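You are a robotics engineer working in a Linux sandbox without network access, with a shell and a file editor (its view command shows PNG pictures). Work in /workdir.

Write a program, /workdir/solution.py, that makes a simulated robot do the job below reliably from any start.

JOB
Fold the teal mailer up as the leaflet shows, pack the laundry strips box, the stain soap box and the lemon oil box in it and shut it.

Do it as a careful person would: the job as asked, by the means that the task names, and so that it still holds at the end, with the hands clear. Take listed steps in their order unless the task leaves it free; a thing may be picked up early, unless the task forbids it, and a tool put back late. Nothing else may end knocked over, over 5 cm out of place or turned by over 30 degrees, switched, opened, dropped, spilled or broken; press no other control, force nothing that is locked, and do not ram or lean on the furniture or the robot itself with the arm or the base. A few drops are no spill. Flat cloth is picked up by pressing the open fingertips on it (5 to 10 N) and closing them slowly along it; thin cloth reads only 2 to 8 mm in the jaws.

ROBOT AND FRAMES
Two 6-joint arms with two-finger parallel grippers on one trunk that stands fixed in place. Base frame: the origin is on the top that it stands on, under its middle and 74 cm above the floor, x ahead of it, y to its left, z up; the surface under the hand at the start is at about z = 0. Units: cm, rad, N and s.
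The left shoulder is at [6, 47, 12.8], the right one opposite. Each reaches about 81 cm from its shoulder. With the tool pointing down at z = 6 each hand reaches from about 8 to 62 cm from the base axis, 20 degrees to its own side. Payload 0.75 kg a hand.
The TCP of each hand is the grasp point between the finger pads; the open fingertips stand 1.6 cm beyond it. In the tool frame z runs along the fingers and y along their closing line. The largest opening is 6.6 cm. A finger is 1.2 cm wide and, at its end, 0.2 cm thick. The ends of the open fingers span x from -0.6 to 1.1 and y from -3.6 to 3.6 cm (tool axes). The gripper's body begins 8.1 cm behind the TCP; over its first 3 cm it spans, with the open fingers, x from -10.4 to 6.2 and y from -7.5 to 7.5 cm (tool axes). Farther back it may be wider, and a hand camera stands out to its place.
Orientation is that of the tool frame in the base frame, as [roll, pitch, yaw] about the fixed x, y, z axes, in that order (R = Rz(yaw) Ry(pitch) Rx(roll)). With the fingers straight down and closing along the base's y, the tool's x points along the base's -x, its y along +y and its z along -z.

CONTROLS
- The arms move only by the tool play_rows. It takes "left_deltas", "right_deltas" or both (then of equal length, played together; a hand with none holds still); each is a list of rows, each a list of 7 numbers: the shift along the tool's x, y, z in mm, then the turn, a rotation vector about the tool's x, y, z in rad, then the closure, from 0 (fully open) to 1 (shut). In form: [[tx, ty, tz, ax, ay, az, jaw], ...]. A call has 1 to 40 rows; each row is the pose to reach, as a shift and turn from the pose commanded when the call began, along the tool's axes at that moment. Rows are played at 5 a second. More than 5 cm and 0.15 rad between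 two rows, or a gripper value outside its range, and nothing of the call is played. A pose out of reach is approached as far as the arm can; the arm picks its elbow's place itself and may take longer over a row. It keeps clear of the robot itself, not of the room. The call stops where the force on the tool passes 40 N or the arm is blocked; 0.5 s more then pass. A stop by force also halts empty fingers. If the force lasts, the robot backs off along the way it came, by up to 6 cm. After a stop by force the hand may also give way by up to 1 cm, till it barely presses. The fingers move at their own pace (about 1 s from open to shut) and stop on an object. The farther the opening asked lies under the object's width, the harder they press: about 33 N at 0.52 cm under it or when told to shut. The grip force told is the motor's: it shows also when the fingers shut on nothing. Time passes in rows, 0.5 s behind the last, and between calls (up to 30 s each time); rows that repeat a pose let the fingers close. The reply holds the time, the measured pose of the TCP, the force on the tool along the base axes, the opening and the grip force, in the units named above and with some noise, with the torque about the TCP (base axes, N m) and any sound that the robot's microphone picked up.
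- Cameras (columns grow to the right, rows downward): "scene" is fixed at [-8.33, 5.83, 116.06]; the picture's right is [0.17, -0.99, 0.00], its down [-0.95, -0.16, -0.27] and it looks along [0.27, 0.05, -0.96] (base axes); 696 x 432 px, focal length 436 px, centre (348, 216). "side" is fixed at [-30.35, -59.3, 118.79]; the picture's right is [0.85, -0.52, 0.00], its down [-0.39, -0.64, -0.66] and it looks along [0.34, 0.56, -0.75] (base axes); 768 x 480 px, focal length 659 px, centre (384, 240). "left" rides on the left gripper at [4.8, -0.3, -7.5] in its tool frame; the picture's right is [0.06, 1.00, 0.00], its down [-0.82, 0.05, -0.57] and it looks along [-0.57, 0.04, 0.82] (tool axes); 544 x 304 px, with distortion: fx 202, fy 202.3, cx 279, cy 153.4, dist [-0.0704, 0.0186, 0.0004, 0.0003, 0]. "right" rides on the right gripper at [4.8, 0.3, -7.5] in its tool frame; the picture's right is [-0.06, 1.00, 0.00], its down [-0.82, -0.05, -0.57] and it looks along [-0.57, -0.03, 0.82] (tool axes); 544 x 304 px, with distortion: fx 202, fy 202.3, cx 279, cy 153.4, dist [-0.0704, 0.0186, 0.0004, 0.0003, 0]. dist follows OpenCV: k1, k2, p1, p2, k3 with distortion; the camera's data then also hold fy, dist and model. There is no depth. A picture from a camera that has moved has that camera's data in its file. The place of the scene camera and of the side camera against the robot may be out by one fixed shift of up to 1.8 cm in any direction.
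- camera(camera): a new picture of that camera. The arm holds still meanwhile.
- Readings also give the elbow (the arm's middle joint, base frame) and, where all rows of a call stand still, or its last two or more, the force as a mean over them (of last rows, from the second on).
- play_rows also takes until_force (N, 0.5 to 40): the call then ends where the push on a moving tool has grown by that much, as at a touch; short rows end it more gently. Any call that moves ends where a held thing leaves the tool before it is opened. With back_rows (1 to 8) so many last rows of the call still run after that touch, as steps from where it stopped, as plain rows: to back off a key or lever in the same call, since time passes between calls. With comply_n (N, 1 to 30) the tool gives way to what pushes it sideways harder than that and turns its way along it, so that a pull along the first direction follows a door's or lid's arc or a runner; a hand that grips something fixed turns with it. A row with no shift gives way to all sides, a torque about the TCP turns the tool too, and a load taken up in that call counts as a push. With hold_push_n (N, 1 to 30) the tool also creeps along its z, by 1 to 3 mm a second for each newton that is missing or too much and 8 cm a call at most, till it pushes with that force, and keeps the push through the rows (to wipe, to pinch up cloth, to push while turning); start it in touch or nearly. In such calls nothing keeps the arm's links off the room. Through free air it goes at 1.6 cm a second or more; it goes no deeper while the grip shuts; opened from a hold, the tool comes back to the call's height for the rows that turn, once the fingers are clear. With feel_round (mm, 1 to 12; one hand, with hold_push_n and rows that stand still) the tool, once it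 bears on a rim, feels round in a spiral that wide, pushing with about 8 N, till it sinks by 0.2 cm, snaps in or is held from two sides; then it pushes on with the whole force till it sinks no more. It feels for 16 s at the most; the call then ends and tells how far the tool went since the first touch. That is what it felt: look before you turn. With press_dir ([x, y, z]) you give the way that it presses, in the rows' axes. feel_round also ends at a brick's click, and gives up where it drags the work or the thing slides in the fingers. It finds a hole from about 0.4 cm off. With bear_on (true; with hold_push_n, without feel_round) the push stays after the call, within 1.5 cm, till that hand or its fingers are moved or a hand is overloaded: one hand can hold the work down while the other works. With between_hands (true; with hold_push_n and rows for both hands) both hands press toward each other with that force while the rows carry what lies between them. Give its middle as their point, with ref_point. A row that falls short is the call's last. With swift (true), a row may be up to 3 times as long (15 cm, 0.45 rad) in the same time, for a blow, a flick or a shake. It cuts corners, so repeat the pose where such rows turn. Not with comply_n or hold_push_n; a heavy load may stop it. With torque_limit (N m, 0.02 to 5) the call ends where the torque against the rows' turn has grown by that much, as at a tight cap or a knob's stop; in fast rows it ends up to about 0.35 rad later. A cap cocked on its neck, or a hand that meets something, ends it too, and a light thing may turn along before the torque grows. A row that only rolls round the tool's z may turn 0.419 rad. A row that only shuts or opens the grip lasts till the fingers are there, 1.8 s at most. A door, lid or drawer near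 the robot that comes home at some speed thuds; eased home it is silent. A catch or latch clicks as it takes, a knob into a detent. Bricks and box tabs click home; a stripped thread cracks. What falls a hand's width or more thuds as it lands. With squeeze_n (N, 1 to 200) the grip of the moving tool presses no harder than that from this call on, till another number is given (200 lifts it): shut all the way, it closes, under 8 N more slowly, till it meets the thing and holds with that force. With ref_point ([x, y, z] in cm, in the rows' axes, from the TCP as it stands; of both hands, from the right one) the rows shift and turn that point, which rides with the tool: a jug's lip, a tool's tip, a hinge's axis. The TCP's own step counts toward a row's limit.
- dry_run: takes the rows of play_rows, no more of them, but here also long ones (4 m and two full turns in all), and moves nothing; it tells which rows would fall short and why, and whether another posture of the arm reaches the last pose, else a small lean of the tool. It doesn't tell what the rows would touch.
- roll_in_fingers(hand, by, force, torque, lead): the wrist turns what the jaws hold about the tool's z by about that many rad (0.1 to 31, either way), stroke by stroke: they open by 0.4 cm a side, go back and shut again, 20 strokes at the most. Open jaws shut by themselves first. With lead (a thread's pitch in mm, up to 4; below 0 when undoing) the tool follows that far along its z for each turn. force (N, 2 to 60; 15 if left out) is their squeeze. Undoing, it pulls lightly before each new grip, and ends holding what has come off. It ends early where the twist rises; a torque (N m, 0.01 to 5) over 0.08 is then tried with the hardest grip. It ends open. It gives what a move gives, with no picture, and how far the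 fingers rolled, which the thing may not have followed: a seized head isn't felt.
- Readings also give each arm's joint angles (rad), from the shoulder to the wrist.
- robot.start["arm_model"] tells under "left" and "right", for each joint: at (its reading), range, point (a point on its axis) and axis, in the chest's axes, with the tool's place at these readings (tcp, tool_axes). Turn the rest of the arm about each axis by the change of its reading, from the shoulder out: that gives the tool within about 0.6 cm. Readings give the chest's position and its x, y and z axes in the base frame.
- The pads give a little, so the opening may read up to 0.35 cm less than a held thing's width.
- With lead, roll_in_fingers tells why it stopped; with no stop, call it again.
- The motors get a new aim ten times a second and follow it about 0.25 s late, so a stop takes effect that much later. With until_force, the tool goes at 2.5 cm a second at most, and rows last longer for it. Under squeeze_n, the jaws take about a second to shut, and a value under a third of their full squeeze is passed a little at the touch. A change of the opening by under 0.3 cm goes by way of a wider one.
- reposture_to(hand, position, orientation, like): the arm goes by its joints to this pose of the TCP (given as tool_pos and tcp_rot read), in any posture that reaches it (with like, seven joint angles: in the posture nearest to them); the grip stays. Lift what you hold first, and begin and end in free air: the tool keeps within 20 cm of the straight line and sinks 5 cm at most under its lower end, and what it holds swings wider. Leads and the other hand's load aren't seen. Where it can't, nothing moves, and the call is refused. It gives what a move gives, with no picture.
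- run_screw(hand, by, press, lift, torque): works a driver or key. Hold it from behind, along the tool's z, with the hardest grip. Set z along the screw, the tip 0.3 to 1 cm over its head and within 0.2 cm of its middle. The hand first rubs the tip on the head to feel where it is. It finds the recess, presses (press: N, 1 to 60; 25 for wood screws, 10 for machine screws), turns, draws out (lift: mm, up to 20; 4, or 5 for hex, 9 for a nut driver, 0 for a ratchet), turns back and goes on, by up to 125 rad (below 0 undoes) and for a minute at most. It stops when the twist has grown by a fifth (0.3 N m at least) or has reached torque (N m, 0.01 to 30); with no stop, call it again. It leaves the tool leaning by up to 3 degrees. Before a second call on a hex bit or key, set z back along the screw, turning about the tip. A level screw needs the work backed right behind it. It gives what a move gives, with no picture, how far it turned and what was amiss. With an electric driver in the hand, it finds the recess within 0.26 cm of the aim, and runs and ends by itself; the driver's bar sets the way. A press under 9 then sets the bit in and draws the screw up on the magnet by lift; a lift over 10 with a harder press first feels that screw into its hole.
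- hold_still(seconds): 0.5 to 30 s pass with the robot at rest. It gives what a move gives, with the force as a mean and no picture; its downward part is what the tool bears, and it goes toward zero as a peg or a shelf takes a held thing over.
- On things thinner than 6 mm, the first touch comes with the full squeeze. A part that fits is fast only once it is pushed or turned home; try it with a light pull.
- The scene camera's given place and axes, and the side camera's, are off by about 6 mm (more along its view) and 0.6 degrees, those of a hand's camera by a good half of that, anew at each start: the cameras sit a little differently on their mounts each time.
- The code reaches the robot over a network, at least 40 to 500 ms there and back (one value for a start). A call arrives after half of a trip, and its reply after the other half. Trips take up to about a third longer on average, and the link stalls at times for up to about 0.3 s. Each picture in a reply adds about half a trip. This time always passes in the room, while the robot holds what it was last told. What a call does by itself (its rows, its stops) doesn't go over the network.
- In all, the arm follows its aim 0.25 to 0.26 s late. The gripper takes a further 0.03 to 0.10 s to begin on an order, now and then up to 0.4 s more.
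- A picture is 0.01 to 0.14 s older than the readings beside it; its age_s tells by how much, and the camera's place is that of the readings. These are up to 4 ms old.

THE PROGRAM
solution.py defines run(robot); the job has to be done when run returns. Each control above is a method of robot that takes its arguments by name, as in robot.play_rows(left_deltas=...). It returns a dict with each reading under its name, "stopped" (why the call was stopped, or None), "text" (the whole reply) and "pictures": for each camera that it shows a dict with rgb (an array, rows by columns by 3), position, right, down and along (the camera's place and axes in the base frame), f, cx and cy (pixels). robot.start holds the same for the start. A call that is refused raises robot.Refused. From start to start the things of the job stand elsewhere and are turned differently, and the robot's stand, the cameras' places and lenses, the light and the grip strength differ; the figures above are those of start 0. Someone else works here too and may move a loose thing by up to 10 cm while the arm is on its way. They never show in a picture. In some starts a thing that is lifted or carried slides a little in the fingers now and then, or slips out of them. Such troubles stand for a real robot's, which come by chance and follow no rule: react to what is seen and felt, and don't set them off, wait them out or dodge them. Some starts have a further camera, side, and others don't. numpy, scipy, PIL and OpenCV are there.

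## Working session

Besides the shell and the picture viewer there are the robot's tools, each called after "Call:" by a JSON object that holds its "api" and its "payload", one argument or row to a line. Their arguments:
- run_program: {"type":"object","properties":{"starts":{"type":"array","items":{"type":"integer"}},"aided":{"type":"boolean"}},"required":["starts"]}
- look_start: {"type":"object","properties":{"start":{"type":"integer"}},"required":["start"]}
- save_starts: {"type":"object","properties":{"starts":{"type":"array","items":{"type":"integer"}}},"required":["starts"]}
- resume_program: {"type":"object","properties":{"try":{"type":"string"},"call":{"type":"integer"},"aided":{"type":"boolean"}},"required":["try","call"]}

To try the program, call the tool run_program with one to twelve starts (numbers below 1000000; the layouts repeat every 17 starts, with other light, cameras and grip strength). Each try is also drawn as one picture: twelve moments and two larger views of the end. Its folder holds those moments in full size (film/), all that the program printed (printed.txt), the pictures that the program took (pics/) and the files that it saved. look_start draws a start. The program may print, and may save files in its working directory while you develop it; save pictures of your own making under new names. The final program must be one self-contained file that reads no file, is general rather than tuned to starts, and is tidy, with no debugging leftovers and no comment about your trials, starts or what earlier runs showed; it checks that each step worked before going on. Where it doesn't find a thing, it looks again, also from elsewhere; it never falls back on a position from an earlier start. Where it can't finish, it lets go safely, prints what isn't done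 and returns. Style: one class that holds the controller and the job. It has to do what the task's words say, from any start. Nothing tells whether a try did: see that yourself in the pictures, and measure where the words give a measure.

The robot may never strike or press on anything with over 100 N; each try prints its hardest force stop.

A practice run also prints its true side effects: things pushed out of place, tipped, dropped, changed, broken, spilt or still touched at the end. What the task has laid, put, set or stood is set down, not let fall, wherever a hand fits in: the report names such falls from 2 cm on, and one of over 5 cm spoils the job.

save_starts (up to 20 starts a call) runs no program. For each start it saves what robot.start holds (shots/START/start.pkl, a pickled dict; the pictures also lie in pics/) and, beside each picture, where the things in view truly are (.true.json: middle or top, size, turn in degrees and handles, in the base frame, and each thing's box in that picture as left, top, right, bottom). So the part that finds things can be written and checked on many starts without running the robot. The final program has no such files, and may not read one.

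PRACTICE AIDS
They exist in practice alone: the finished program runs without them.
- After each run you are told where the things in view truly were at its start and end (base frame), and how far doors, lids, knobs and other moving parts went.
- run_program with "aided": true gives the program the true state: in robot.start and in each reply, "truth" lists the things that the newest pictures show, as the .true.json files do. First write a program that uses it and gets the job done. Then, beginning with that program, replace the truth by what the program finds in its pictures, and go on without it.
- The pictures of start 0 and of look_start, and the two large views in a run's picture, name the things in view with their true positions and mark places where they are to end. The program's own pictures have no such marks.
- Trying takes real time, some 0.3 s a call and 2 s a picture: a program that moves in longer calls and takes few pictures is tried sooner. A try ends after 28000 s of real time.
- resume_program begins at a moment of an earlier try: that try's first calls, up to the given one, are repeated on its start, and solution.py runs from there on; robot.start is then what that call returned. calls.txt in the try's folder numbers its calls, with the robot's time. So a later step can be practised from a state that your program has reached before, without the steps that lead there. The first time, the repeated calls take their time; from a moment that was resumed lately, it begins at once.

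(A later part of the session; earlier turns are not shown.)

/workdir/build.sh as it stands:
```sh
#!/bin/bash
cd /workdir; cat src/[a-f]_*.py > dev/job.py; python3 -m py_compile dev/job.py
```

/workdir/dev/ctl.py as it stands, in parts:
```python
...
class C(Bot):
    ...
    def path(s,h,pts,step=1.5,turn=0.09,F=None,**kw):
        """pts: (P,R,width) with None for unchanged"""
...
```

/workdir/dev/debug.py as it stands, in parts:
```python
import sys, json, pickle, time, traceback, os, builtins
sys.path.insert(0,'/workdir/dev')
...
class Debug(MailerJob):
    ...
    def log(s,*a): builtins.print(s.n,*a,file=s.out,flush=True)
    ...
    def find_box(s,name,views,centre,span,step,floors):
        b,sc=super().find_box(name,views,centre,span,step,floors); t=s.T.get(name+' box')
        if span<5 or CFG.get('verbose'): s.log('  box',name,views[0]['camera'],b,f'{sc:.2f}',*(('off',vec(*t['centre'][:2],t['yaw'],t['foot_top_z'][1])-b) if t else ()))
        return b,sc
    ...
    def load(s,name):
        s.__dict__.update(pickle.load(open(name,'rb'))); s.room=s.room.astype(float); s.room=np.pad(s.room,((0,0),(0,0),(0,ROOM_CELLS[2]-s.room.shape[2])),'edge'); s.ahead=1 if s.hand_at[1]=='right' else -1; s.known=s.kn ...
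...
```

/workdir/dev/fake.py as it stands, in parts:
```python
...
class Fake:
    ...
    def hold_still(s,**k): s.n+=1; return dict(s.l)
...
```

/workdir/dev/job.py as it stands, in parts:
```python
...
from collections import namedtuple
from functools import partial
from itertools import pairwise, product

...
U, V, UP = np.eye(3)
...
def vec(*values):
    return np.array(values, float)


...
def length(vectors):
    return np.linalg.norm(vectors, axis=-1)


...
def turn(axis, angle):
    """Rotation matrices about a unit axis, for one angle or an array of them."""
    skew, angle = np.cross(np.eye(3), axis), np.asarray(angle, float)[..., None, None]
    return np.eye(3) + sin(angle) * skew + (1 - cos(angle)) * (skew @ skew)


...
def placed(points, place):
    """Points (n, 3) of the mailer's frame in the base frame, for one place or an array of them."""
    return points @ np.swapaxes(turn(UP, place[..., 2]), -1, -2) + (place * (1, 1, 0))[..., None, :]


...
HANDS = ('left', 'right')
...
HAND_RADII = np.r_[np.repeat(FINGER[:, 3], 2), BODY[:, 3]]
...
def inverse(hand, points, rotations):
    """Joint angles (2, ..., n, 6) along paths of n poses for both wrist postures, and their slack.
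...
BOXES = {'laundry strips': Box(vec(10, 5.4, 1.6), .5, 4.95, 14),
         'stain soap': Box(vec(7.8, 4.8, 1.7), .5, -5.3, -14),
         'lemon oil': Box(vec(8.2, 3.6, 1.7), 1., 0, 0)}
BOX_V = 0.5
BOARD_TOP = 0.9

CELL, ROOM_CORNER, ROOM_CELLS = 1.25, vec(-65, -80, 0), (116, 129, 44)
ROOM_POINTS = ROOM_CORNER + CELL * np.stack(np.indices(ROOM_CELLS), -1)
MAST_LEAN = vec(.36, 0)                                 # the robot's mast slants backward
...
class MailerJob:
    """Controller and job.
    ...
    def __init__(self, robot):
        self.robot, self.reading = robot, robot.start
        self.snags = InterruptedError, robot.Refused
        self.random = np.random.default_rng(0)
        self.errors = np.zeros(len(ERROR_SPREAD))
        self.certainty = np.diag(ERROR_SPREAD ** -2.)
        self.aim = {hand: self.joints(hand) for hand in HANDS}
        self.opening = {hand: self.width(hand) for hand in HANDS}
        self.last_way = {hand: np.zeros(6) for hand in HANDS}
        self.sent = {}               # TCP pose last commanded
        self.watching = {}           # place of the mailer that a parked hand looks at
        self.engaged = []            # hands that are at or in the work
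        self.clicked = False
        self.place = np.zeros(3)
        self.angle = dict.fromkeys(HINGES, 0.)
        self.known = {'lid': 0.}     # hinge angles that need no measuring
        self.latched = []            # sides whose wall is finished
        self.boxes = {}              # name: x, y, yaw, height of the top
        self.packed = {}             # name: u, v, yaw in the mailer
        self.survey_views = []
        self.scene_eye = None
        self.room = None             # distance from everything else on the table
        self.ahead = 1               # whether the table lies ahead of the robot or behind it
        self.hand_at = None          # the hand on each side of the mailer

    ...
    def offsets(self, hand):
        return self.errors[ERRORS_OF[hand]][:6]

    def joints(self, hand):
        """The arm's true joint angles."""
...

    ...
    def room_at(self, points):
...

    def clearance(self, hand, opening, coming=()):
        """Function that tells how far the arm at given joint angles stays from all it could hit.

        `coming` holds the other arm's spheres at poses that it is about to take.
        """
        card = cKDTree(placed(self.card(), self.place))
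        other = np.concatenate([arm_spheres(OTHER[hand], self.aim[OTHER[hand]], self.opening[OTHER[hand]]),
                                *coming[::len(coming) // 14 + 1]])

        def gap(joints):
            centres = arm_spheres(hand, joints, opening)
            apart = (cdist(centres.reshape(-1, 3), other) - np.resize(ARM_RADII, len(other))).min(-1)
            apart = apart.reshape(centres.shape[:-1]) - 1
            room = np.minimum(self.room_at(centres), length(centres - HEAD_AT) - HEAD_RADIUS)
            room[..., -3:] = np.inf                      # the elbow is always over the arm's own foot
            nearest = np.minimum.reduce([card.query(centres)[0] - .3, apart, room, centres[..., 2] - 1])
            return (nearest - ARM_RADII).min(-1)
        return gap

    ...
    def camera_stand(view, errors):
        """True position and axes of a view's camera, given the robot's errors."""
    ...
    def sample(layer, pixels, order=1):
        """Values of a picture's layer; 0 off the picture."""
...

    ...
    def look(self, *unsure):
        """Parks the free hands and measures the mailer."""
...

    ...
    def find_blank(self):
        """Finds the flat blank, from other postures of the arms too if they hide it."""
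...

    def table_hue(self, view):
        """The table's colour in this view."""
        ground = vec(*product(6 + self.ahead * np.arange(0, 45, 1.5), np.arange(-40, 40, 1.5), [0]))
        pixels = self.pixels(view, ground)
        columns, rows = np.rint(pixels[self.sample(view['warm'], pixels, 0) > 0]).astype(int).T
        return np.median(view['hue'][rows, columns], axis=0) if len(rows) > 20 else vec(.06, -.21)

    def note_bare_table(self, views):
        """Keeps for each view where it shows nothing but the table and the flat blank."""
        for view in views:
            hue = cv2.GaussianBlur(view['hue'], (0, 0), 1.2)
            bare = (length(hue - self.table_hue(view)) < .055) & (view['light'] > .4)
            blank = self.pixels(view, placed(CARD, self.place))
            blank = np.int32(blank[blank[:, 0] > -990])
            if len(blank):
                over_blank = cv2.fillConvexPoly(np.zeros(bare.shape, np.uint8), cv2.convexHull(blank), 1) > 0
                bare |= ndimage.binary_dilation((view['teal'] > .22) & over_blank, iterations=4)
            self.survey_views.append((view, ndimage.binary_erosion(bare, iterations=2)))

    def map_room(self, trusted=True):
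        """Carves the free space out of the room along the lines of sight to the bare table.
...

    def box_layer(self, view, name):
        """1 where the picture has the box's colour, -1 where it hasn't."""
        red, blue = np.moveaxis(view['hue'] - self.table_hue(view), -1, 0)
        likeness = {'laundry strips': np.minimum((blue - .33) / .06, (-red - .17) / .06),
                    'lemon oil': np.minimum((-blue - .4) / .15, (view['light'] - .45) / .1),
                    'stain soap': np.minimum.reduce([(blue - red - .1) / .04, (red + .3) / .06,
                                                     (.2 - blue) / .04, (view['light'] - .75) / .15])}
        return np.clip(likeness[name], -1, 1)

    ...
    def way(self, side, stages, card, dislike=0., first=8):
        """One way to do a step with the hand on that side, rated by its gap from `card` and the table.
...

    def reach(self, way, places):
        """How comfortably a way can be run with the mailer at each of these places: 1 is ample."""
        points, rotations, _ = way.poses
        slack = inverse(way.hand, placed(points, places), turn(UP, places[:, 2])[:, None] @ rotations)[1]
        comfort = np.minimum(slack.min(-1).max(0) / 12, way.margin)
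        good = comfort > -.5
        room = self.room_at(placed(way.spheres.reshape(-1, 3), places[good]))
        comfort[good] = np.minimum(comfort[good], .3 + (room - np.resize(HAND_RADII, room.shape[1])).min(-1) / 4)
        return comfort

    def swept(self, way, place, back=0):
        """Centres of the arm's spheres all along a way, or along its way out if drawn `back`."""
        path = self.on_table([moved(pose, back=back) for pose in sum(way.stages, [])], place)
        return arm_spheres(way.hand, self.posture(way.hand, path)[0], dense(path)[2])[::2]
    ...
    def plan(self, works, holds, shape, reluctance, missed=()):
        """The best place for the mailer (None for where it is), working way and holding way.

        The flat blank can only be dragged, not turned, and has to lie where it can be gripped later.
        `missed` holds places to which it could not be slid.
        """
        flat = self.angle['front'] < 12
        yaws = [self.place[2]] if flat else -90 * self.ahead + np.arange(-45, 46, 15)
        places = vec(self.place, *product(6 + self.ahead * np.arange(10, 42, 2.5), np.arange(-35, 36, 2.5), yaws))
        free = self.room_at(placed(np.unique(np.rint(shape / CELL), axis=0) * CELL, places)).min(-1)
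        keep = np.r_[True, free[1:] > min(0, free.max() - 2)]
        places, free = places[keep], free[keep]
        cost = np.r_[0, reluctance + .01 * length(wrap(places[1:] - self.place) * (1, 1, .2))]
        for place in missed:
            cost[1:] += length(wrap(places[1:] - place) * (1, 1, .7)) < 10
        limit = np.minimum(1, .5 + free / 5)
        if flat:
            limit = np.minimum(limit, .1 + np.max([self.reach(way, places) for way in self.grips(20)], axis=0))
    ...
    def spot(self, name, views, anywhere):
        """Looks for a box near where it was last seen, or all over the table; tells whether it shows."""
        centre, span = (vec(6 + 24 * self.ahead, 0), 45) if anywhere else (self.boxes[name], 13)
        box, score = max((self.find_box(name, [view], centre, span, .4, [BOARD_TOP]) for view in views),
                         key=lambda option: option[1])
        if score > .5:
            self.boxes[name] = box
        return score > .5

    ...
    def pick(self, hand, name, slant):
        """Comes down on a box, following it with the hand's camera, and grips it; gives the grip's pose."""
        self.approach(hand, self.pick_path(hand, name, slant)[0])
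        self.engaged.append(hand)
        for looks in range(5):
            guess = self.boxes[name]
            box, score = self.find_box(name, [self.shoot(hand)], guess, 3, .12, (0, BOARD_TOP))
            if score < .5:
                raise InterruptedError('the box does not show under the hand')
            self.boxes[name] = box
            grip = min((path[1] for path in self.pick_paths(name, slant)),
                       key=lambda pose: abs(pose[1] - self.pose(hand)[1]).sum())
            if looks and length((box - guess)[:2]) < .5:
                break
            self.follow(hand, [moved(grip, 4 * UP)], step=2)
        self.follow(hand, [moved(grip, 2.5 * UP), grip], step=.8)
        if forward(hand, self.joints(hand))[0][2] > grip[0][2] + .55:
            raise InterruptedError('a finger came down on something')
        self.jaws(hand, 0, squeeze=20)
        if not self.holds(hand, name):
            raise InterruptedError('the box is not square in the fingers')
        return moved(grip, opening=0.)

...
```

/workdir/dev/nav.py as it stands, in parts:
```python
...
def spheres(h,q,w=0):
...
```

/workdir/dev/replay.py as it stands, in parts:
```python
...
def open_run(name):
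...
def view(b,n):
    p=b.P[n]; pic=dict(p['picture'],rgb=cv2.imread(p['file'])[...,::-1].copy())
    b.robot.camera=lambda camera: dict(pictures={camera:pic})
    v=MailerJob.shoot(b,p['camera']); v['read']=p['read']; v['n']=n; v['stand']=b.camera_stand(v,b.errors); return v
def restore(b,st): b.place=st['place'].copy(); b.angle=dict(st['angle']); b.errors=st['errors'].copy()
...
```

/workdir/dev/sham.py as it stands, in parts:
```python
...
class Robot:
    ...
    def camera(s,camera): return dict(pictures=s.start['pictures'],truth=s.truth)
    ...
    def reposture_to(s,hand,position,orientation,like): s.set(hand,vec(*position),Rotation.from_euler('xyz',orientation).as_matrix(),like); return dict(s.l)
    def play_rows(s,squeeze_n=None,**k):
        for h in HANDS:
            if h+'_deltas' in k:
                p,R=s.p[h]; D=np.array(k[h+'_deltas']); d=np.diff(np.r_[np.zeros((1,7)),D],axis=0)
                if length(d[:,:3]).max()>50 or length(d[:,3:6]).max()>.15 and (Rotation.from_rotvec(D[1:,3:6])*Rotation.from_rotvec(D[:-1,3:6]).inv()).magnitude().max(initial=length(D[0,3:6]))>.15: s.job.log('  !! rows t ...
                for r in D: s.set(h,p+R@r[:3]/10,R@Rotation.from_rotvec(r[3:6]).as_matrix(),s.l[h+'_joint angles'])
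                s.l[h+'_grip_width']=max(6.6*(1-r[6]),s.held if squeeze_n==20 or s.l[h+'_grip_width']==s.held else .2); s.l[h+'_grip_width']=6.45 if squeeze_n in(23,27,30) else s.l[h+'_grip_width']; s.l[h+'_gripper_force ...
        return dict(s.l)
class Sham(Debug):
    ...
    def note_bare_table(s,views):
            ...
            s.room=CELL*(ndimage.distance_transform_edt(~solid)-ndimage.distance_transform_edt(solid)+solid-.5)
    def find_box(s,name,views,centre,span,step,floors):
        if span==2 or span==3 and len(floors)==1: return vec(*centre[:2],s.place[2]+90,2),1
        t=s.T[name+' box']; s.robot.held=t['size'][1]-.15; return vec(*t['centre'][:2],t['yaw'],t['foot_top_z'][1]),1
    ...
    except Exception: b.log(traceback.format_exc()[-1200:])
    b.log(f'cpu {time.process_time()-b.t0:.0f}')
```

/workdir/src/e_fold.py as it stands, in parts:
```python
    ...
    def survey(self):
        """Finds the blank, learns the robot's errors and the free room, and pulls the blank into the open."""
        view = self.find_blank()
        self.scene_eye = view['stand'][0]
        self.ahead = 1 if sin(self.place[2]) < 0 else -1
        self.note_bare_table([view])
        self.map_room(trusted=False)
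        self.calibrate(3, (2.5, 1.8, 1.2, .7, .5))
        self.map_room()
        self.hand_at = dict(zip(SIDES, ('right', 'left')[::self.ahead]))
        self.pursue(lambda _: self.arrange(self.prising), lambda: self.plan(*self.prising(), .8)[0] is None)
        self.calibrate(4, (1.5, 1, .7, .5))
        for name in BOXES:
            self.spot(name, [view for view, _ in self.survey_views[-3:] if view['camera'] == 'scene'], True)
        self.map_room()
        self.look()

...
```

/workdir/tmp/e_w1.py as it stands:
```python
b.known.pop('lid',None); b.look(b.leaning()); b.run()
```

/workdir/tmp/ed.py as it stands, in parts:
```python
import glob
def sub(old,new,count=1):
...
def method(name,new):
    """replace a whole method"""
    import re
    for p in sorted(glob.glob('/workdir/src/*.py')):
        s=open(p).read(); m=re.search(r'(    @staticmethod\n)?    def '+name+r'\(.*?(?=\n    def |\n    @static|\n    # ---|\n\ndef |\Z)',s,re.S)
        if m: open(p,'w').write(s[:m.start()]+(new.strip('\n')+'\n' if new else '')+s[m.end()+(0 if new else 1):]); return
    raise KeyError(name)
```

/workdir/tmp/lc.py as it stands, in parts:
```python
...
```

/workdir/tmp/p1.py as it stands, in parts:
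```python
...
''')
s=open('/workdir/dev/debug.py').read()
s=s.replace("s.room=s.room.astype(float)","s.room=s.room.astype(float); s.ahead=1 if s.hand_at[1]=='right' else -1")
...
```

View /workdir/tmp/a.png

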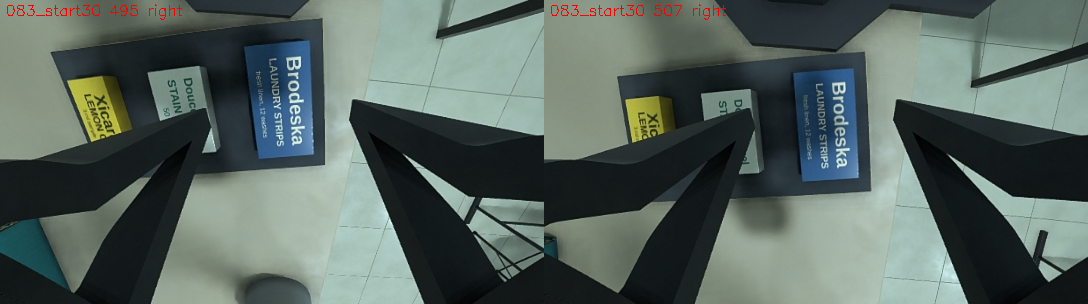

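```bash
cd /workdir/tmp; cat > p.py <<'EOF'
from ed import *
method('shoot','''
    def balanced(self, view):
        """The view's red, green and blue, freed of its camera's colour cast, as the table has shown it so far."""
        rgb = cv2.GaussianBlur(view['picture']['rgb'].astype(np.float32), (0, 0), .6)
        casts = self.casts[view['camera']]
        if self.scene_eye is not None:
            pixels = self.pixels(view, TABLE_POINTS * (self.ahead, 1, 1) + 6 * U)
            red, green, blue = (self.sample(layer, pixels, 0) + 4 for layer in cv2.split(rgb))
            shifts = np.log(np.c_[red, blue] / green[:, None]) - TABLE_HUE
            shifts = shifts[(abs(shifts).max(-1) < .24) & (green > 60)]
            if len(shifts) > 60:
                casts.append(np.median(shifts, axis=0))
        return cv2.split(rgb * np.float32(np.exp(-np.insert(np.median(casts or [(0, 0)], axis=0), 1, 0))))

    def shoot(self, camera):
        """A new picture, with the layers that the searches read."""
        view = {'camera': camera, 'picture': self.robot.camera(camera=camera)['pictures'][camera],
                'read': self.joints(camera) - self.offsets(camera) if camera in HANDS else None}
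        view['stand'] = self.camera_stand(view, self.errors)
        red, green, blue = self.balanced(view)
        cyan = (green + blue) / 2 - red
        teal = (cyan - 1.5 * np.maximum(blue - green - 6, 0)) / (green + 12)
        hue = np.log(np.dstack([red + 4, blue + 4]) / (green[..., None] + 4)) - np.float32(TABLE_HUE)
        warm = (abs(hue).max(-1) < .13) & (green > 50)
        light = np.median(green[warm]) if warm.any() else 140
        not_robot = (green > .6 * light) | ((teal < -.08) & (green > 35))
        return {**view, 'teal': teal, 'cyan': cyan, 'hue': hue, 'warm': warm, 'light': green / light,
                'open': not_robot, 'evidence': np.float32(np.where(teal > .22, .6, -1. * not_robot))}
''')
method('table_hue','')
sub("(length(hue - self.table_hue(view)) < .055)","(length(hue) < .055)")
sub("BOARD_TOP = 0.9\n","""BOARD_TOP = 0.9
TABLE_HUE = vec(.045, -.195)     # logarithms of red and of blue over green
TABLE_POINTS = vec(*product(np.arange(0, 45, 1.5), np.arange(-40, 40, 1.5), [0]))
""")
sub("""        self.survey_views = []
""","""        self.casts = {camera: [] for camera in ('scene', *HANDS)}
        self.survey_views = []
""")
sub("""        view = self.find_blank()
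        self.scene_eye = view['stand'][0]
""","""        self.scene_eye = self.find_blank()['stand'][0]
""")
sub("self.note_bare_table([view])","self.note_bare_table([self.shoot('scene')])")
method('box_layer','''
    @staticmethod
    def box_layer(view, name):
        """Above 0 where the picture has the box's colour, the more so the surer."""
        red, blue = np.moveaxis(view['hue'], -1, 0)
        return {'laundry strips': np.minimum((blue - .33) / .06, (-red - .17) / .06),
                'lemon oil': np.minimum((-blue - .4) / .15, (view['light'] - .45) / .1),
                'stain soap': np.minimum.reduce([(blue - red - .1) / .04, (red + .3) / .06,
                                                 (.2 - blue) / .04, (view['light'] - .75) / .15])}[name]
''')
method('find_box','''
    def find_box(self, name, view, centre, span, step, floors, leniencies=(0, 1.5, -1)):
        """Best match of the box's top within `span` of `centre`: (x, y, yaw, top), and its score.

        Shadows change the colours, so they are judged more and less leniently.
        """
        size, layer = BOXES[name].size, self.box_layer(view, name)
        band, half = max(.45, 2 * step), int(8 / step)
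        grid = np.stack(np.meshgrid(*[np.arange(-int(span / step) - half, int(span / step) + half + 1) * step] * 2), -1)
        stamp = np.stack(np.meshgrid(*[np.arange(-half, half + 1) * step] * 2), -1)
        lettering = cv2.getStructuringElement(cv2.MORPH_ELLIPSE, (int(.8 / step) * 2 + 1,) * 2)

        @cache
        def kernel(yaw):
            beyond = (abs(stamp @ turn(UP, yaw)[:2, :2]) - size[:2] / 2).max(-1)
            inner = np.clip(-beyond / step, 0, 1) * (.15 + np.exp(-(beyond / band) ** 2))
            outer = np.clip(beyond / step, 0, 1) * np.exp(-(beyond / band) ** 2)
            return np.float32(inner / inner.sum() - outer / outer.sum()) / 2

        def search(floor, leniency):
            def match(yaw):
                _, score, _, (column, row) = cv2.minMaxLoc(cv2.matchTemplate(seen, kernel(yaw), cv2.TM_CCORR))
                return score, (*points[row + half, column + half, :2], yaw, floor + size[2])

            points = np.dstack([grid + centre[:2], np.full(grid.shape[:2], floor + size[2])])
            seen = np.float32(self.sample(np.clip(layer + leniency, -1, 1), self.pixels(view, points)))
            seen[self.ahead * (points[..., 0] - 6) < -13] = -1               # the floor beside the table
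            seen = cv2.morphologyEx(seen, cv2.MORPH_CLOSE, lettering)
            rough = max(map(match, range(0, 180, 6)))[1][2]
            return max(map(match, rough + np.arange(-4, 4.1, .5)))

        score, box = max(starmap(search, product(floors, leniencies)))
        return vec(*box), score
''')
sub("from functools import partial","from functools import cache, partial")
sub("import pairwise, product","import pairwise, product, starmap")
sub("self.find_box(name, [view], centre, span, .4, [BOARD_TOP]) for","self.find_box(name, view, centre, span, .4, [BOARD_TOP], [0]) for")
sub("self.find_box(name, [self.shoot(hand)], ","self.find_box(name, self.shoot(hand), ",3)
EOF
python p.py; cd ..; ./build.sh
python - <<'EOF'
import re
p='/workdir/dev/debug.py'; s=open(p).read()
s=s.replace("def find_box(s,name,views,centre,span,step,floors):","def find_box(s,name,view,centre,span,step,floors,*a):").replace("super().find_box(name,views,centre,span,step,floors)","super().find_box(name,view,centre,span,step,floors,*a)").replace("views[0]['camera'],b,","view['camera'],b,")
s=s.replace("b.log(f'cpu {time.process_time()-b.t0:.0f}')","b.log(f'cpu {time.process_time()-b.t0:.0f} peak {resource.getrusage(0).ru_maxrss/1e3:.0f} MB')").replace("import sys, json,","import resource, sys, json,")
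open(p,'w').write(s)
p='/workdir/dev/sham.py'; s=open(p).read()
s=s.replace("def find_box(s,name,views,centre,span,step,floors):","def find_box(s,name,view,centre,span,step,floors,*a):").replace("b.log(f'cpu {time.process_time()-b.t0:.0f}')","b.log(f'cpu {time.process_time()-b.t0:.0f} peak {resource.getrusage(0).ru_maxrss/1e3:.0f} MB')")
s=s.replace("    def play_rows(","    def hold_still(s,seconds): return dict(s.l)\n    def play_rows(").replace("else .2); s.l","else .6 if s.l[h+'_grip_width']<5.9 and abs(6.6*(1-r[6])-.34)<.05 else .2); s.l")
open(p,'w').write(s)
p='/workdir/dev/replay.py'; s=open(p).read()
s=s.replace("    v=MailerJob.shoot(b,p['camera'])","    b.joints=lambda h: p['read']+b.offsets(h)\n    v=MailerJob.shoot(b,p['camera'])")
open(p,'w').write(s)
EOF
cat > tmp/b3.py <<'EOF'
import sys; sys.path.insert(0,'/workdir/dev')
from replay import *
import re
for run in sys.argv[1:]:
    b=open_run(run); L=open(b.dir+'/log.txt').read()
    for n in sorted(b.P)[1:45]: view(b,n)
    print(run,{c:(np.median(v,0).round(2),np.std(v,0).round(3),len(v)) for c,v in b.casts.items()})
    for m in re.finditer(r'^(\d+)\s+box (.+?) (left|right) \[(.*?)\] (-?[\d.]+) off \[(.*?)\]',L,re.M):
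        n=int(m.group(1)); est=vec(*m.group(4).split()); off=vec(*m.group(6).split()); name=m.group(2); fl=est[3]-BOXES[name].size[2]
        v=view(b,n); t=time.process_time()
        if fl>2: bx,sc=MailerJob.find_box(b,name,v,est,2,.12,fl+vec(-.3,0,.3))
        else: bx,sc=MailerJob.find_box(b,name,v,est+.7,3,.12,[fl] if .2<fl<.4 else (0,.9))
        d=bx-est; d[2]=(d[2]+90)%180-90; off[2]=(off[2]+90)%180-90
        print(n,name[:5],f'fl{fl:.1f}',m.group(5),'->%.2f'%sc,'d',d.round(1),'oldoff',off.round(1),'%.1fs'%(time.process_time()-t),flush=True)
EOF
(OMP_NUM_THREADS=1 python tmp/b3.py 083_start30 083_start18 083_start33 > tmp/l1.txt 2>&1 & OMP_NUM_THREADS=1 python tmp/b3.py 083_start21 083_start28 083_start32 > tmp/l2.txt 2>&1; wait); cat tmp/l1.txt tmp/l2.txt
```

```text
083_start30 {'scene': (array([-0.01,  0.  ]), array([0., 0.]), 13), 'left': (array([0.02, 0.01]), array([0., 0.]), 14), 'right': (array([-0.14,  0.08]), array([0.  , 0.01]), 15)}
495 laund fl0.9 0.38 ->0.85 d [ 0.1 -0.  -0.5  0. ] oldoff [ 0.   0.1 -1.   0. ] 0.4s
507 laund fl0.9 0.36 ->0.88 d [0.8 0.1 0.  0. ] oldoff [ 0.7  0.2 -0.5  0. ] 0.4s
520 laund fl0.9 0.35 ->0.85 d [ 0.9  0.1 -1.   0. ] oldoff [ 0.7  0.2 -0.5  0. ] 0.4s
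533 laund fl0.9 0.35 ->0.85 d [ 0.2 -0.  -1.5  0. ] oldoff [ 0.   0.1 -1.   0. ] 0.4s
545 laund fl0.9 0.36 ->0.88 d [ 0.9  0.1 -1.   0. ] oldoff [ 0.7  0.2 -0.5  0. ] 0.4s
558 laund fl0.9 0.35 ->0.85 d [ 0.9  0.1 -1.   0. ] oldoff [ 0.7  0.2 -0.5  0. ] 0.4s
571 laund fl0.9 0.35 ->0.85 d [ 0.9 -0.  -1.   0. ] oldoff [ 0.7  0.2 -0.5  0. ] 0.4s
083_start18 {'scene': (array([ 0.02, -0.01]), array([0., 0.]), 12), 'left': (array([0.04, 0.  ]), array([0.  , 0.01]), 16), 'right': (array([ 0.02, -0.  ]), array([0.  , 0.01]), 15)}
550 laund fl0.9 0.84 ->0.85 d [-0. -0.  0.  0.] oldoff [ 0.6  0.  -0.5  0. ] 0.4s
552 laund fl0.9 0.85 ->0.85 d [ 0.1 -0.   0.   0. ] oldoff [ 0.7  0.  -0.5  0. ] 0.3s
561 laund fl10.2 0.66 ->0.72 d [ 0.1  0.   0.  -0.3] oldoff [ 0.6  0.5 -0.5 -0. ] 0.5s
569 laund fl0.3 0.80 ->0.85 d [-0.   0.1  0.   0. ] oldoff [ 0.4  0.6 -1.  -0. ] 0.2s
579 stain fl0.9 0.92 ->0.92 d [-0. -0.  0.  0.] oldoff [ 0.5  0.2 -0.5  0. ] 0.4s
581 stain fl0.9 0.48 ->0.93 d [-0. -0.  0.  0.] oldoff [0.5 0.2 0.  0. ] 0.4s
593 stain fl0.9 0.91 ->0.89 d [-0. -0.  0.  0.] oldoff [ 0.6  0.2 -0.5  0. ] 0.4s
595 stain fl0.9 0.41 ->0.93 d [-0.  -0.   0.5  0. ] oldoff [0.6 0.1 0.5 0. ] 0.4s
607 stain fl0.9 0.90 ->0.89 d [ 0.1 -0.   0.   0. ] oldoff [ 0.6  0.1 -0.5  0. ] 0.4s
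609 stain fl0.9 0.61 ->0.93 d [ 0.1 -0.  -0.5  0. ] oldoff [ 0.6  0.1 -0.5  0. ] 0.4s
619 stain fl10.2 0.14 ->0.43 d [ 0.2  0.2  1.5 -0.3] oldoff [  2.2  -0.5 -89.5   0.6] 0.5s
627 stain fl0.3 0.46 ->0.78 d [-0.  -0.1  1.5  0. ] oldoff [ 0.4  0.5 -0.5  0. ] 0.2s
641 lemon fl0.9 0.87 ->0.87 d [-0. -0.  0.  0.] oldoff [ 0.5  0.2 -0.5  0. ] 0.4s
643 lemon fl0.9 0.77 ->0.84 d [-0.  -0.  -0.5  0. ] oldoff [ 0.5  0.2 -0.5  0. ] 0.4s
654 lemon fl10.8 0.28 ->0.62 d [ 0.  -0.1  0.   0. ] oldoff [ 0.4  0.4 -1.   0.3] 0.5s
662 lemon fl0.3 0.96 ->0.97 d [-0. -0.  0.  0.] oldoff [ 0.4  0.5 -1.   0. ] 0.2s
083_start33 {'scene': (array([ 0.03, -0.05]), array([0., 0.]), 12), 'left': (array([-0.02, -0.01]), array([0.  , 0.01]), 16), 'right': (array([-0.02,  0.01]), array([0.  , 0.02]), 14)}
487 laund fl0.9 0.89 ->0.92 d [-0. -0.  0.  0.] oldoff [0.5 0.1 1.  0. ] 0.4s
489 laund fl0.9 0.95 ->0.96 d [-0. -0.  0.  0.] oldoff [0.5 0.1 0.5 0. ] 0.4s
497 laund fl10.5 0.64 ->0.64 d [-0.1  0.   0.5  0. ] oldoff [0.4 0.4 2.  0.5] 0.5s
505 laund fl0.3 0.84 ->0.88 d [-0.   0.1  0.5  0. ] oldoff [ 0.4  0.5  1.  -0. ] 0.2s
516 stain fl0.9 0.94 ->0.95 d [-0.   0.1  0.   0. ] oldoff [0.5 0.4 0.5 0. ] 0.4s
518 stain fl0.9 0.95 ->0.94 d [-0. -0.  0.  0.] oldoff [0.5 0.2 0.5 0. ] 0.4s
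526 stain fl10.2 0.23 ->0.52 d [0.  0.  0.5 0. ] oldoff [-1.5  1.9 89.   0.8] 0.5s
534 stain fl0.3 0.65 ->0.77 d [-0. -0.  0.  0.] oldoff [0.2 0.4 0.  0. ] 0.2s
545 lemon fl0.9 0.94 ->0.94 d [ 0.1 -0.  -0.5  0. ] oldoff [0.6 0.3 0.5 0. ] 0.3s
547 lemon fl0.9 0.96 ->0.96 d [ 0.1 -0.   0.   0. ] oldoff [0.6 0.3 0.5 0. ] 0.3s
555 lemon fl10.2 0.46 ->0.70 d [0.  0.  0.  0.3] oldoff [0.3 0.4 2.  0.7] 0.5s
563 lemon fl0.3 0.90 ->0.95 d [-0.  -0.   1.5  0. ] oldoff [0.3 0.5 2.  0. ] 0.2s
083_start21 {'scene': (array([ 0.03, -0.01]), array([0.  , 0.01]), 13), 'left': (array([-0.01,  0.04]), array([0.  , 0.01]), 15), 'right': (array([-0.02,  0.01]), array([0.  , 0.01]), 14)}
637 laund fl0.9 0.92 ->0.93 d [-0. -0.  0.  0.] oldoff [-0.4 -0.  -0.5  0. ] 0.3s
639 laund fl0.9 0.89 ->0.89 d [ 0.1 -0.1  0.   0. ] oldoff [-0.3 -0.2 -0.5  0. ] 0.4s
665 laund fl0.9 0.92 ->0.92 d [-0.   0.1 -0.5  0. ] oldoff [-0.4 -0.1  0.   0. ] 0.4s
667 laund fl0.9 0.77 ->0.79 d [-0. -0.  0.  0.] oldoff [-0.4 -0.1  0.   0. ] 0.4s
675 laund fl10.5 0.64 ->0.65 d [0. 0. 0. 0.] oldoff [-0.2 -0.2  1.   0.5] 0.5s
683 laund fl0.3 0.78 ->0.87 d [-0. -0.  0.  0.] oldoff [-0.2 -0.3 -1.  -0. ] 0.2s
713 stain fl0.9 0.88 ->0.93 d [-0. -0.  0.  0.] oldoff [-0.3 -0.   0.   0. ] 0.4s
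715 stain fl0.0 0.74 ->0.88 d [ 0.1 -0.3  0.   0.9] oldoff [-0.2 -0.4  0.   0.9] 0.4s
723 stain fl10.8 0.20 ->0.33 d [0.  0.  1.5 0. ] oldoff [-0.2  0.   1.   0.4] 0.5s
731 stain fl0.3 0.75 ->0.88 d [-0.  -0.  -0.5  0. ] oldoff [-0.2 -0.1 -1.   0. ] 0.2s
745 lemon fl0.9 0.96 ->0.97 d [-0. -0.  0.  0.] oldoff [-0.3 -0.2  0.   0. ] 0.4s
747 lemon fl0.9 0.95 ->0.97 d [-0. -0.  0.  0.] oldoff [-0.3 -0.2 -0.5  0. ] 0.3s
756 lemon fl9.9 0.26 ->0.56 d [0.1 0.  0.5 0.3] oldoff [-0.  -0.1  0.   0.7] 0.5s
764 lemon fl0.3 0.82 ->0.92 d [-0.  -0.  -0.5  0. ] oldoff [-0.  -0.1 -0.5  0. ] 0.2s
083_start28 {'scene': (array([ 0.04, -0.12]), array([0., 0.]), 12), 'left': (array([ 0.04, -0.06]), array([0.  , 0.01]), 18), 'right': (array([ 0.01, -0.01]), array([0.  , 0.01]), 14)}
495 laund fl0.9 0.93 ->0.93 d [-0. -0.  0.  0.] oldoff [-0.2  0.3  0.   0. ] 0.4s
497 laund fl0.9 0.95 ->0.95 d [-0. -0.  0.  0.] oldoff [-0.2  0.3 -0.5  0. ] 0.4s
505 laund fl10.5 0.62 ->0.62 d [0. 0. 0. 0.] oldoff [-0.1  0.1 -0.5  0.5] 0.5s
513 laund fl0.3 0.83 ->0.92 d [-0.  -0.   1.5  0. ] oldoff [-0.1  0.   1.  -0. ] 0.2s
524 stain fl0.9 0.94 ->0.93 d [-0.   0.1  0.   0. ] oldoff [-0.1  0.4 -0.5  0. ] 0.4s
526 stain fl0.9 0.92 ->0.91 d [-0. -0.  0.  0.] oldoff [-0.1  0.4 -0.5  0. ] 0.4s
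534 stain fl10.2 0.21 ->0.38 d [ 0.2 -0.1  0.   0.3] oldoff [ 0.2 -0.   0.   0.7] 0.5s
542 stain fl0.3 0.81 ->0.95 d [-0. -0.  0.  0.] oldoff [-0.1  0.1  0.   0. ] 0.2s
553 lemon fl0.9 0.95 ->0.95 d [-0. -0.  0.  0.] oldoff [-0.1  0.4 -0.5  0. ] 0.3s
555 lemon fl0.9 0.92 ->0.97 d [-0.   0.1  0.   0. ] oldoff [-0.1  0.5  0.   0. ] 0.4s
566 lemon fl10.6 0.28 ->0.57 d [0. 0. 0. 0.] oldoff [-0.2  0.2  1.   0.4] 0.5s
574 lemon fl0.3 0.87 ->0.96 d [-0.   0.1  0.   0. ] oldoff [-0.   0.1  1.   0. ] 0.2s
083_start32 {'scene': (array([0.02, 0.01]), array([0., 0.]), 13), 'left': (array([-0.01, -0.  ]), array([0.  , 0.01]), 14), 'right': (array([-0.  ,  0.01]), array([0.  , 0.01]), 14)}
476 laund fl0.9 0.85 ->0.85 d [ 0.1 -0.  -0.5  0. ] oldoff [-0.7 -0.1  0.5  0. ] 0.4s
478 laund fl0.9 0.82 ->0.80 d [ 0.1 -0.   0.   0. ] oldoff [-0.7 -0.   0.   0. ] 0.4s
486 laund fl10.2 0.61 ->0.62 d [0. 0. 0. 0.] oldoff [-0.6 -0.3  0.   0.4] 0.5s
494 laund fl0.3 0.87 ->0.87 d [-0. -0.  0.  0.] oldoff [-0.6 -0.3  0.  -0. ] 0.2s
505 stain fl0.9 0.96 ->0.93 d [-0. -0.  0.  0.] oldoff [-0.7 -0.1  0.   0. ] 0.3s
507 stain fl0.9 0.79 ->0.87 d [-0.  -0.  -0.5  0. ] oldoff [-0.7 -0.1 -0.5  0. ] 0.3s
515 stain fl10.4 0.13 ->0.43 d [  1.8  -1.4 -90.   -0.3] oldoff [-0.5 -0.3  1.   0.4] 0.5s
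523 stain fl0.3 0.58 ->0.75 d [-0.1 -0.   0.   0. ] oldoff [-0.7 -0.3  1.   0. ] 0.2s
534 lemon fl0.9 0.94 ->0.95 d [-0. -0.  0.  0.] oldoff [-0.7 -0.2  0.5  0. ] 0.4s
536 lemon fl0.9 0.95 ->0.98 d [-0. -0.  0.  0.] oldoff [-0.7 -0.2  0.5  0. ] 0.4s
544 lemon fl10.2 0.23 ->0.59 d [-0.1 -0.1  1.5  0.3] oldoff [-0.6 -0.4  1.   0.6] 0.5s
552 lemon fl0.3 0.78 ->0.93 d [-0.  -0.  -1.5  0. ] oldoff [-0.7 -0.3 -0.5  0. ] 0.2s
```

```bash
cd /workdir; python - <<'EOF'
p='/workdir/dev/sham.py'; s=open(p).read()
s=s.replace("s.l[h+'_grip_width']=6.45 if squeeze_n in(23,27,30) else","s.l[h+'_grip_width']=6.45 if abs(6.6*(1-r[6])-5)<.01 else")
open(p,'w').write(s)
EOF
(OMP_NUM_THREADS=1 python tmp/mem.py 5 > tmp/l1.txt 2>&1 & OMP_NUM_THREADS=1 python tmp/mem.py 3 > tmp/l2.txt 2>&1; wait); cat tmp/l1.txt tmp/l2.txt; tail -14 tmp/sham3/log.txt | cut -c1-150; tail -14 tmp/sham5/log.txt | cut -c1-150
```

```text
1183 room_at:534 < plan:1065
959 room_at:535 < plan:1065
840 placed:101 < plan:1065
271 plan:1065 < arrange:1102
243 gap:548 < viewpoints:840
217 plan:1083 < arrange:1102
214 turn:63 < inverse:164
214 dense:95 < posture:600
214 dense:95 < swept:1050
214 arm_spheres:189 < swept:1050
197 dense:92 < swept:1050
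197 plan:1084 < arrange:1102
197 map_room:976 < survey:1306
197 survey:1306 < run:1846
min 45.907968
1183 room_at:534 < plan:1065
943 room_at:535 < plan:1065
838 placed:101 < plan:1065
271 plan:1065 < arrange:1102
242 gap:548 < viewpoints:840
197 map_room:976 < survey:1306
197 survey:1306 < run:1846
197 length:45 < survey:1306
197 pixels:663 < map_room:963
197 sample:668 < map_room:964
197 sample:668 < map_room:967
197 map_room:968 < survey:1306
197 length:45 < map_room:973
197 length:45 < map_room:975
min 15.392768
726    hold l [-9.95 -1.3   4.2 ] [ 0.    0.42 -0.91] w 0.2 F [-1. -0. -1.]
744 == 15 fold the left wing  cpu 54
744   plan [ 41.    7.5 -75. ] c1.0 left#0/1 m1.3 r1.0 right#1/6 m1.5 r1.2
752    hold r [ 9.95 -1.3   4.2 ] [ 0.    0.42 -0.91] w 0.2 F [ 1.  0. -0.]
763    slid [  41.   10. -105.] -> [ 41.    7.5 -75. ] for [ 41.    7.5 -75. ]
763   plan stay c1.0 left#0/1 m1.3 r1.0 right#0/6 m1.1 r1.1
776    hold r [ 9.95 -1.3   4.2 ] [ 0.    0.42 -0.91] w 0.2 F [ 1.  0. -0.]
793 == 16 shut the lid  cpu 55
793   plan [ 41.    7.5 -45. ] c1.0 left#6/8 m2.9 r2.0
801    hold r [ 9.95 -1.3   4.2 ] [ 0.    0.42 -0.91] w 0.2 F [ 1.  0. -0.]
812    slid [ 41.    7.5 -75. ] -> [ 41.    7.5 -45. ] for [ 41.    7.5 -45. ]
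812   plan stay c1.0 left#6/8 m2.9 r2.0
831 The mailer is folded, packed and shut.
831 cpu 57 peak 1160 MB
624    hold l [-9.95 -1.3   4.2 ] [ 0.    0.42 -0.91] w 0.2 F [ 0. -1.  0.]
640 == 15 fold the left wing  cpu 38
640   plan [ 41.    7.5 -75. ] c1.0 left#0/1 m1.3 r1.0 right#3/6 m1.9 r1.9
648    hold r [ 9.95 -1.3   4.2 ] [ 0.    0.42 -0.91] w 0.2 F [-0.  0.  1.]
659    slid [  41.   10. -105.] -> [ 41.    7.5 -75. ] for [ 41.    7.5 -75. ]
659   plan stay c1.0 left#0/1 m1.3 r1.0 right#0/6 m1.1 r1.1
672    hold r [ 9.95 -1.3   4.2 ] [ 0.    0.42 -0.91] w 0.2 F [-0.  0.  1.]
690 == 16 shut the lid  cpu 39
690   plan [ 41.    7.5 -45. ] c1.0 left#6/8 m2.9 r2.0
698    hold r [ 9.95 -1.3   4.2 ] [ 0.    0.42 -0.91] w 0.2 F [-0.  0.  1.]
709    slid [ 41.    7.5 -75. ] -> [ 41.    7.5 -45. ] for [ 41.    7.5 -45. ]
709   plan stay c1.0 left#6/8 m2.9 r2.0
727 The mailer is folded, packed and shut.
727 cpu 41 peak 1160 MB
```

```bash
cd /workdir/tmp; cat > p.py <<'EOF'
from ed import *
sub('''    def clearance(self, hand, opening, coming=()):''','''    def least_room(self, points, places, radii=0):
        """For each place, the least gap between spheres of the mailer's frame and the rest of the room."""
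        parts = np.array_split(places, len(places) * len(points) // 100000 + 1)
        return np.concatenate([(self.room_at(placed(points, part)) - radii).min(-1) for part in parts])

    def clearance(self, hand, opening, coming=()):''')
method('reach','''
    def reach(self, way, places):
        """How comfortably a way can be run with the mailer at each of these places: 1 is ample."""
        points, rotations, _ = way.poses
        slack = np.concatenate([
            inverse(way.hand, placed(points, part), turn(UP, part[:, 2])[:, None] @ rotations)[1].min(-1).max(0)
            for part in np.array_split(places, len(places) // 400 + 1)])
        comfort = np.minimum(slack / 12, way.margin)
        good = comfort > -.5
        room = self.least_room(way.spheres.reshape(-1, 3), places[good], np.tile(HAND_RADII, len(points)))
        comfort[good] = np.minimum(comfort[good], .3 + room / 4)
        return comfort
''')
sub("free = self.room_at(placed(np.unique(np.rint(shape / CELL), axis=0) * CELL, places)).min(-1)","free = self.least_room(np.unique(np.rint(shape / CELL), axis=0) * CELL, places)")
sub('''        self.map_room()
        self.look()
''','''        self.map_room()
        self.survey_views.clear()
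        self.look()
''')
EOF
python p.py; cd ..; ./build.sh
(OMP_NUM_THREADS=1 python tmp/mem.py 5 > tmp/l1.txt 2>&1 & OMP_NUM_THREADS=1 python tmp/mem.py 3 > tmp/l2.txt 2>&1; wait); head -8 tmp/l1.txt; tail -n 2 tmp/sham[35]/log.txt | cut -c1-150
cat > dev/cfg.json <<'EOF'
{"jobs":[{"at":["083_start28",627],"cp":14,"exp":"/workdir/tmp/e_w1.py"}]}
EOF
```

```text
256 gap:553 < viewpoints:845
217 plan:1088 < arrange:1107
210 turn:63 < inverse:164
210 dense:95 < posture:605
210 dense:92 < posture:605
210 dense:95 < swept:1055
196 inverse:171 < posture:605
196 inverse:170 < posture:605
==> tmp/sham3/log.txt <==
831 The mailer is folded, packed and shut.
831 cpu 52 peak 240 MB

==> tmp/sham5/log.txt <==
727 The mailer is folded, packed and shut.
727 cpu 38 peak 251 MB
```

Call:
{"api": "resume_program", "payload": {
  "try": "083_start28",
  "call": 627,
  "aided": true
}}

```text
start 28: the program ran to its end; ended at 1284 s after 141 calls; force stops 0; side effects: none; picture: runs/087_start28/film.png
truly, at the start (base frame, cm): teal mailer middle [4.9, 18.8, 0.2], turned -85.0 degrees; laundry strips box middle [18.1, -20.0, 1.7], turned -95.0 degrees; teal mailer inside top [5.3, 18.9, 0.3], turned -85.0 degrees; stain soap box middle [9.0, -19.1, 1.8], turned -95.0 degrees; lemon oil box middle [0.6, -18.3, 1.8], turned -95.0 degrees; teal mailer tuck flap middle [33.9, 21.6, 0.2], turned to -0.0 degrees (shut 90.0, open 0.0); teal mailer right lid wing middle [25.7, 8.9, 0.2], turned to 0.0 degrees (shut 90.0, open 0.0); teal mailer lid middle [24.5, 20.7, 0.2], turned to -0.0 degrees (shut 90.0, open 0.0); teal mailer right back ear middle [15.8, 6.9, 0.2], turned to 0.0 degrees (shut 90.0, open 0.0); teal mailer back wall middle [14.8, 19.8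, 0.2], turned to -0.0 degrees (shut 90.0, open 0.0); teal mailer left lid wing middle [23.4, 32.5, 0.2], turned to 0.0 degrees (shut 90.0, open 0.0); small black board middle [9.3, -19.1, 0.5], turned -95.0 degrees; teal mailer left back ear middle [13.4, 32.6, 0.2], turned to 0.0 degrees (shut 90.0, open 0.0); teal mailer right outer wall middle [6.2, 5.0, 0.2], turned to 0.0 degrees (shut 90.0, open 0.0); teal mailer right wall top middle [6.5, 1.1, 0.2], turned to 0.0 degrees (shut 90.0, open 0.0); teal mailer right inner wall middle [6.9, -2.7, 0.2], turned to 0.0 degrees (shut 90.0, open 0.0)
truly, at the end (base frame, cm): teal mailer middle [30.2, -3.2, 0.2], turned -59.0 degrees; laundry strips box middle [33.5, -7.4, 1.1], turned 31.0 degrees; stain soap box middle [27.6, 2.3, 1.2], turned 30.0 degrees; lemon oil box middle [30.3, -2.6, 1.2], turned 31.0 degrees; teal mailer right wall top middle [35.3, -11.8, 7.3], turned to 82.5 degrees (shut 90.0, open 0.0); teal mailer right front ear middle [32.1, -13.7, 3.7], turned to 89.6 degrees (shut 90.0, open 0.0); teal mailer front wall middle [24.5, -6.5, 3.7], turned to 86.8 degrees (shut 90.0, open 0.0); teal mailer tuck flap middle [25.1, -6.2, 3.6], turned to 84.9 degrees (shut 90.0, open 0.0); teal mailer lid middle [30.5, -3.0, 7.0], turned to 94.4 degrees (shut 90.0, open 0.0); teal mailer right lid wing middle [35.2, -10.8, 4.4], turned to 92.1 degrees (shut 90.0, open 0.0); teal mailer right inner wall middle [35.1, -11.5, 3.8], turned to 96.9 degrees (shut 90.0, open 0.0); teal mailer right outer wall middle [35.4, -12.1, 3.7], turned to 89.6 degrees (shut 90.0, open 0.0); teal mailer left wall top middle [25.1, 5.5, 7.3], turned to 82.9 degrees (shut 90.0, open 0.0); teal mailer left front ear middle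 [21.9, 3.6, 3.7], turned to 89.6 degrees (shut 90.0, open 0.0); small black board middle [9.4, -20.8, 0.5], turned -102.0 degrees; teal mailer left lid wing middle [26.0, 4.9, 4.4], turned to 92.3 degrees (shut 90.0, open 0.0)
truly, parts that move: teal mailer tuck flap turns from 90 (shut) to 0 (open) degrees: -0 at the start, -0 to 119.2 on the way, 84.9 at the end; teal mailer right lid wing turns from 90 (shut) to 0 (open) degrees: 0 at the start, -1.3 to 172 on the way, 92.1 at the end; teal mailer lid turns from 90 (shut) to 0 (open) degrees: -0 at the start, -0 to 94.4 on the way, 94.4 at the end; teal mailer right back ear turns from 90 (shut) to 0 (open) degrees: 0 at the start, 0 to 89.6 on the way, 89.5 at the end; teal mailer back wall turns from 90 (shut) to 0 (open) degrees: -0 at the start, -0 to 87.7 on the way, 87.7 at the end; teal mailer left lid wing turns from 90 (shut) to 0 (open) degrees: 0 at the start, 0 to 172 on the way, 92.3 at the end; teal mailer left back ear turns from 90 (shut) to 0 (open) degrees: 0 at the start, 0 to 89.5 on the way, 89.5 at the end; teal mailer right outer wall turns from 90 (shut) to 0 (open) degrees: 0 at the start, 0 to 90.3 on the way, 89.6 at the end
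```

```bash
cd /workdir; cut -c1-200 runs/087_start28/log.txt | tail -22; n=$(tail -1 runs/087_start28/log.txt | cut -d' ' -f1); for h in left right; do python tmp/lc.py 087_start28 $h $((n-14)) $n | cut -c1-160; done; grep -c . runs/083_start28/log.txt; python - <<'EOF'
import pickle
for run in ('083_start28','087_start28'):
    _,_,calls=pickle.load(open(f'/workdir/runs/{run}/records.pkl','rb')); last=None
    for c in calls:
        for t in c['reading']['truth']:
            if 'board' in t['name'] and (t['centre'],t['yaw'])!=last: last=t['centre'],t['yaw']; print(run,c['n'],c['control'],last)
EOF
```

```text
660  glance 35.7,-9.9,-105 off -0.1,0.1,-0 
663    hold l [-9.95 -1.3   4.2 ] [ 0.    0.42 -0.91] w 0.86 F [-0.  2. 11.]
681 look 36.1,-10.1,-105 off -0.3,-0.0,-0 wR=98/92
681 == 15 fold the left wing  cpu 7
681   plan [ 31.   -2.5 -60. ] c1.0 left#0/1 m1.1 r1.0 right#3/6 m1.0 r1.0
688  glance 36.2,-10.1,-105 off -0.4,-0.0,-0 
691    hold r [ 9.95 -1.3   4.2 ] [ 0.    0.42 -0.91] w 0.84 F [-0. -0.  3.]
703 look 31.2,-2.5,-60 off -0.3,0.1,-0 
703    slid [  36.05  -10.1  -104.87] -> [ 31.16  -2.47 -59.69] for [ 31.   -2.5 -60. ]
703   plan stay c0.9 left#0/1 m1.1 r1.0 right#3/6 m0.9 r0.9
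712  glance 31.1,-2.5,-59 off -0.2,0.1,-1 
715    hold r [ 9.95 -1.3   4.2 ] [ 0.    0.42 -0.91] w 0.83 F [-2. -2. 10.]
731 look 31.4,-2.5,-59 off -0.3,0.1,-1 wL=91/92
731 == 16 shut the lid  cpu 13
731   plan stay c1.0 left#6/8 m2.9 r1.8
738  glance 31.3,-2.4,-59 off -0.2,-0.0,-1 
752 look 30.5,-3.3,-59 off -0.3,0.1,0 Lid=74/75 Tk=100/97
752   plan stay c1.0 left#6/8 m2.9 r2.9
757  glance 30.5,-3.3,-59 off -0.3,0.1,0 
768 look 30.4,-3.3,-59 off -0.2,0.1,0 Lid=92/94 Tk=88/85
768 The mailer is folded, packed and shut.
768 cpu 21 peak 246 MB
758 dt5.1 [ 0.1 -3.   6.9] err [0.1 0.2 0.1] F [-4.  1.  2.] w6.6 g0.0 B 87.7 L 94.4 T 84.9 wR 92.1 wL 92.3 F 86.8 [30.2, -3.2, 0.2] -59.0 0
759 dt1.3 [ 0.1 -3.   6.9] err [0.1 0.5 0.1] F [-4.  1. 14.] w6.6 g0.0 B 87.7 L 94.4 T 84.8 wR 92.1 wL 92.3 F 86.8 [30.2, -3.2, 0.2] -59.0 0
761 dt2.0 [ 0.1 -3.6  9. ] err [ 0.1 -0.1  0.1] F [-1. -0. -3.] w6.6 g0.0 B 87.7 L 94.4 T 84.9 wR 92.1 wL 92.3 F 86.8 [30.2, -3.2, 0.2] -59.0 0
763 dt1.6 [-2.6 -4.2 17.1] err [0.1 0.  0.2] F [ 1.  1. -3.] w6.6 g0.0 B 87.7 L 94.4 T 84.9 wR 92.1 wL 92.3 F 86.8 [30.2, -3.2, 0.2] -59.0 0
758 dt5.1 [  9.2 -16.5  27. ] err [0.1 0.1 0.2] F [-1.  1. -1.] w6.63 g0.1 B 87.7 L 94.4 T 84.9 wR 92.1 wL 92.3 F 86.8 [30.2, -3.2, 0.2] -59.0 0
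759 dt1.3 [  9.2 -16.5  27. ] err [0.1 0.1 0.2] F [-1.  0. -1.] w6.63 g0.0 B 87.7 L 94.4 T 84.8 wR 92.1 wL 92.3 F 86.8 [30.2, -3.2, 0.2] -59.0 0
761 dt2.0 [  9.2 -16.5  27.2] err [0.  0.1 0.4] F [-0.  1.  1.] w6.63 g0.0 B 87.7 L 94.4 T 84.9 wR 92.1 wL 92.3 F 86.8 [30.2, -3.2, 0.2] -59.0 0
763 dt1.6 [  9.2 -16.5  27.2] err [0.1 0.  0.5] F [-1.  1.  0.] w6.63 g0.0 B 87.7 L 94.4 T 84.9 wR 92.1 wL 92.3 F 86.8 [30.2, -3.2, 0.2] -59.0 0
176
083_start28 3 reposture_to ([9.3, -19.1, 0.5], -95.0)
083_start28 65 reposture_to ([9.4, -20.7, 0.5], -102.0)
083_start28 529 play_rows ([9.4, -20.8, 0.5], -102.0)
087_start28 646 play_rows ([9.4, -20.8, 0.5], -102.0)
```

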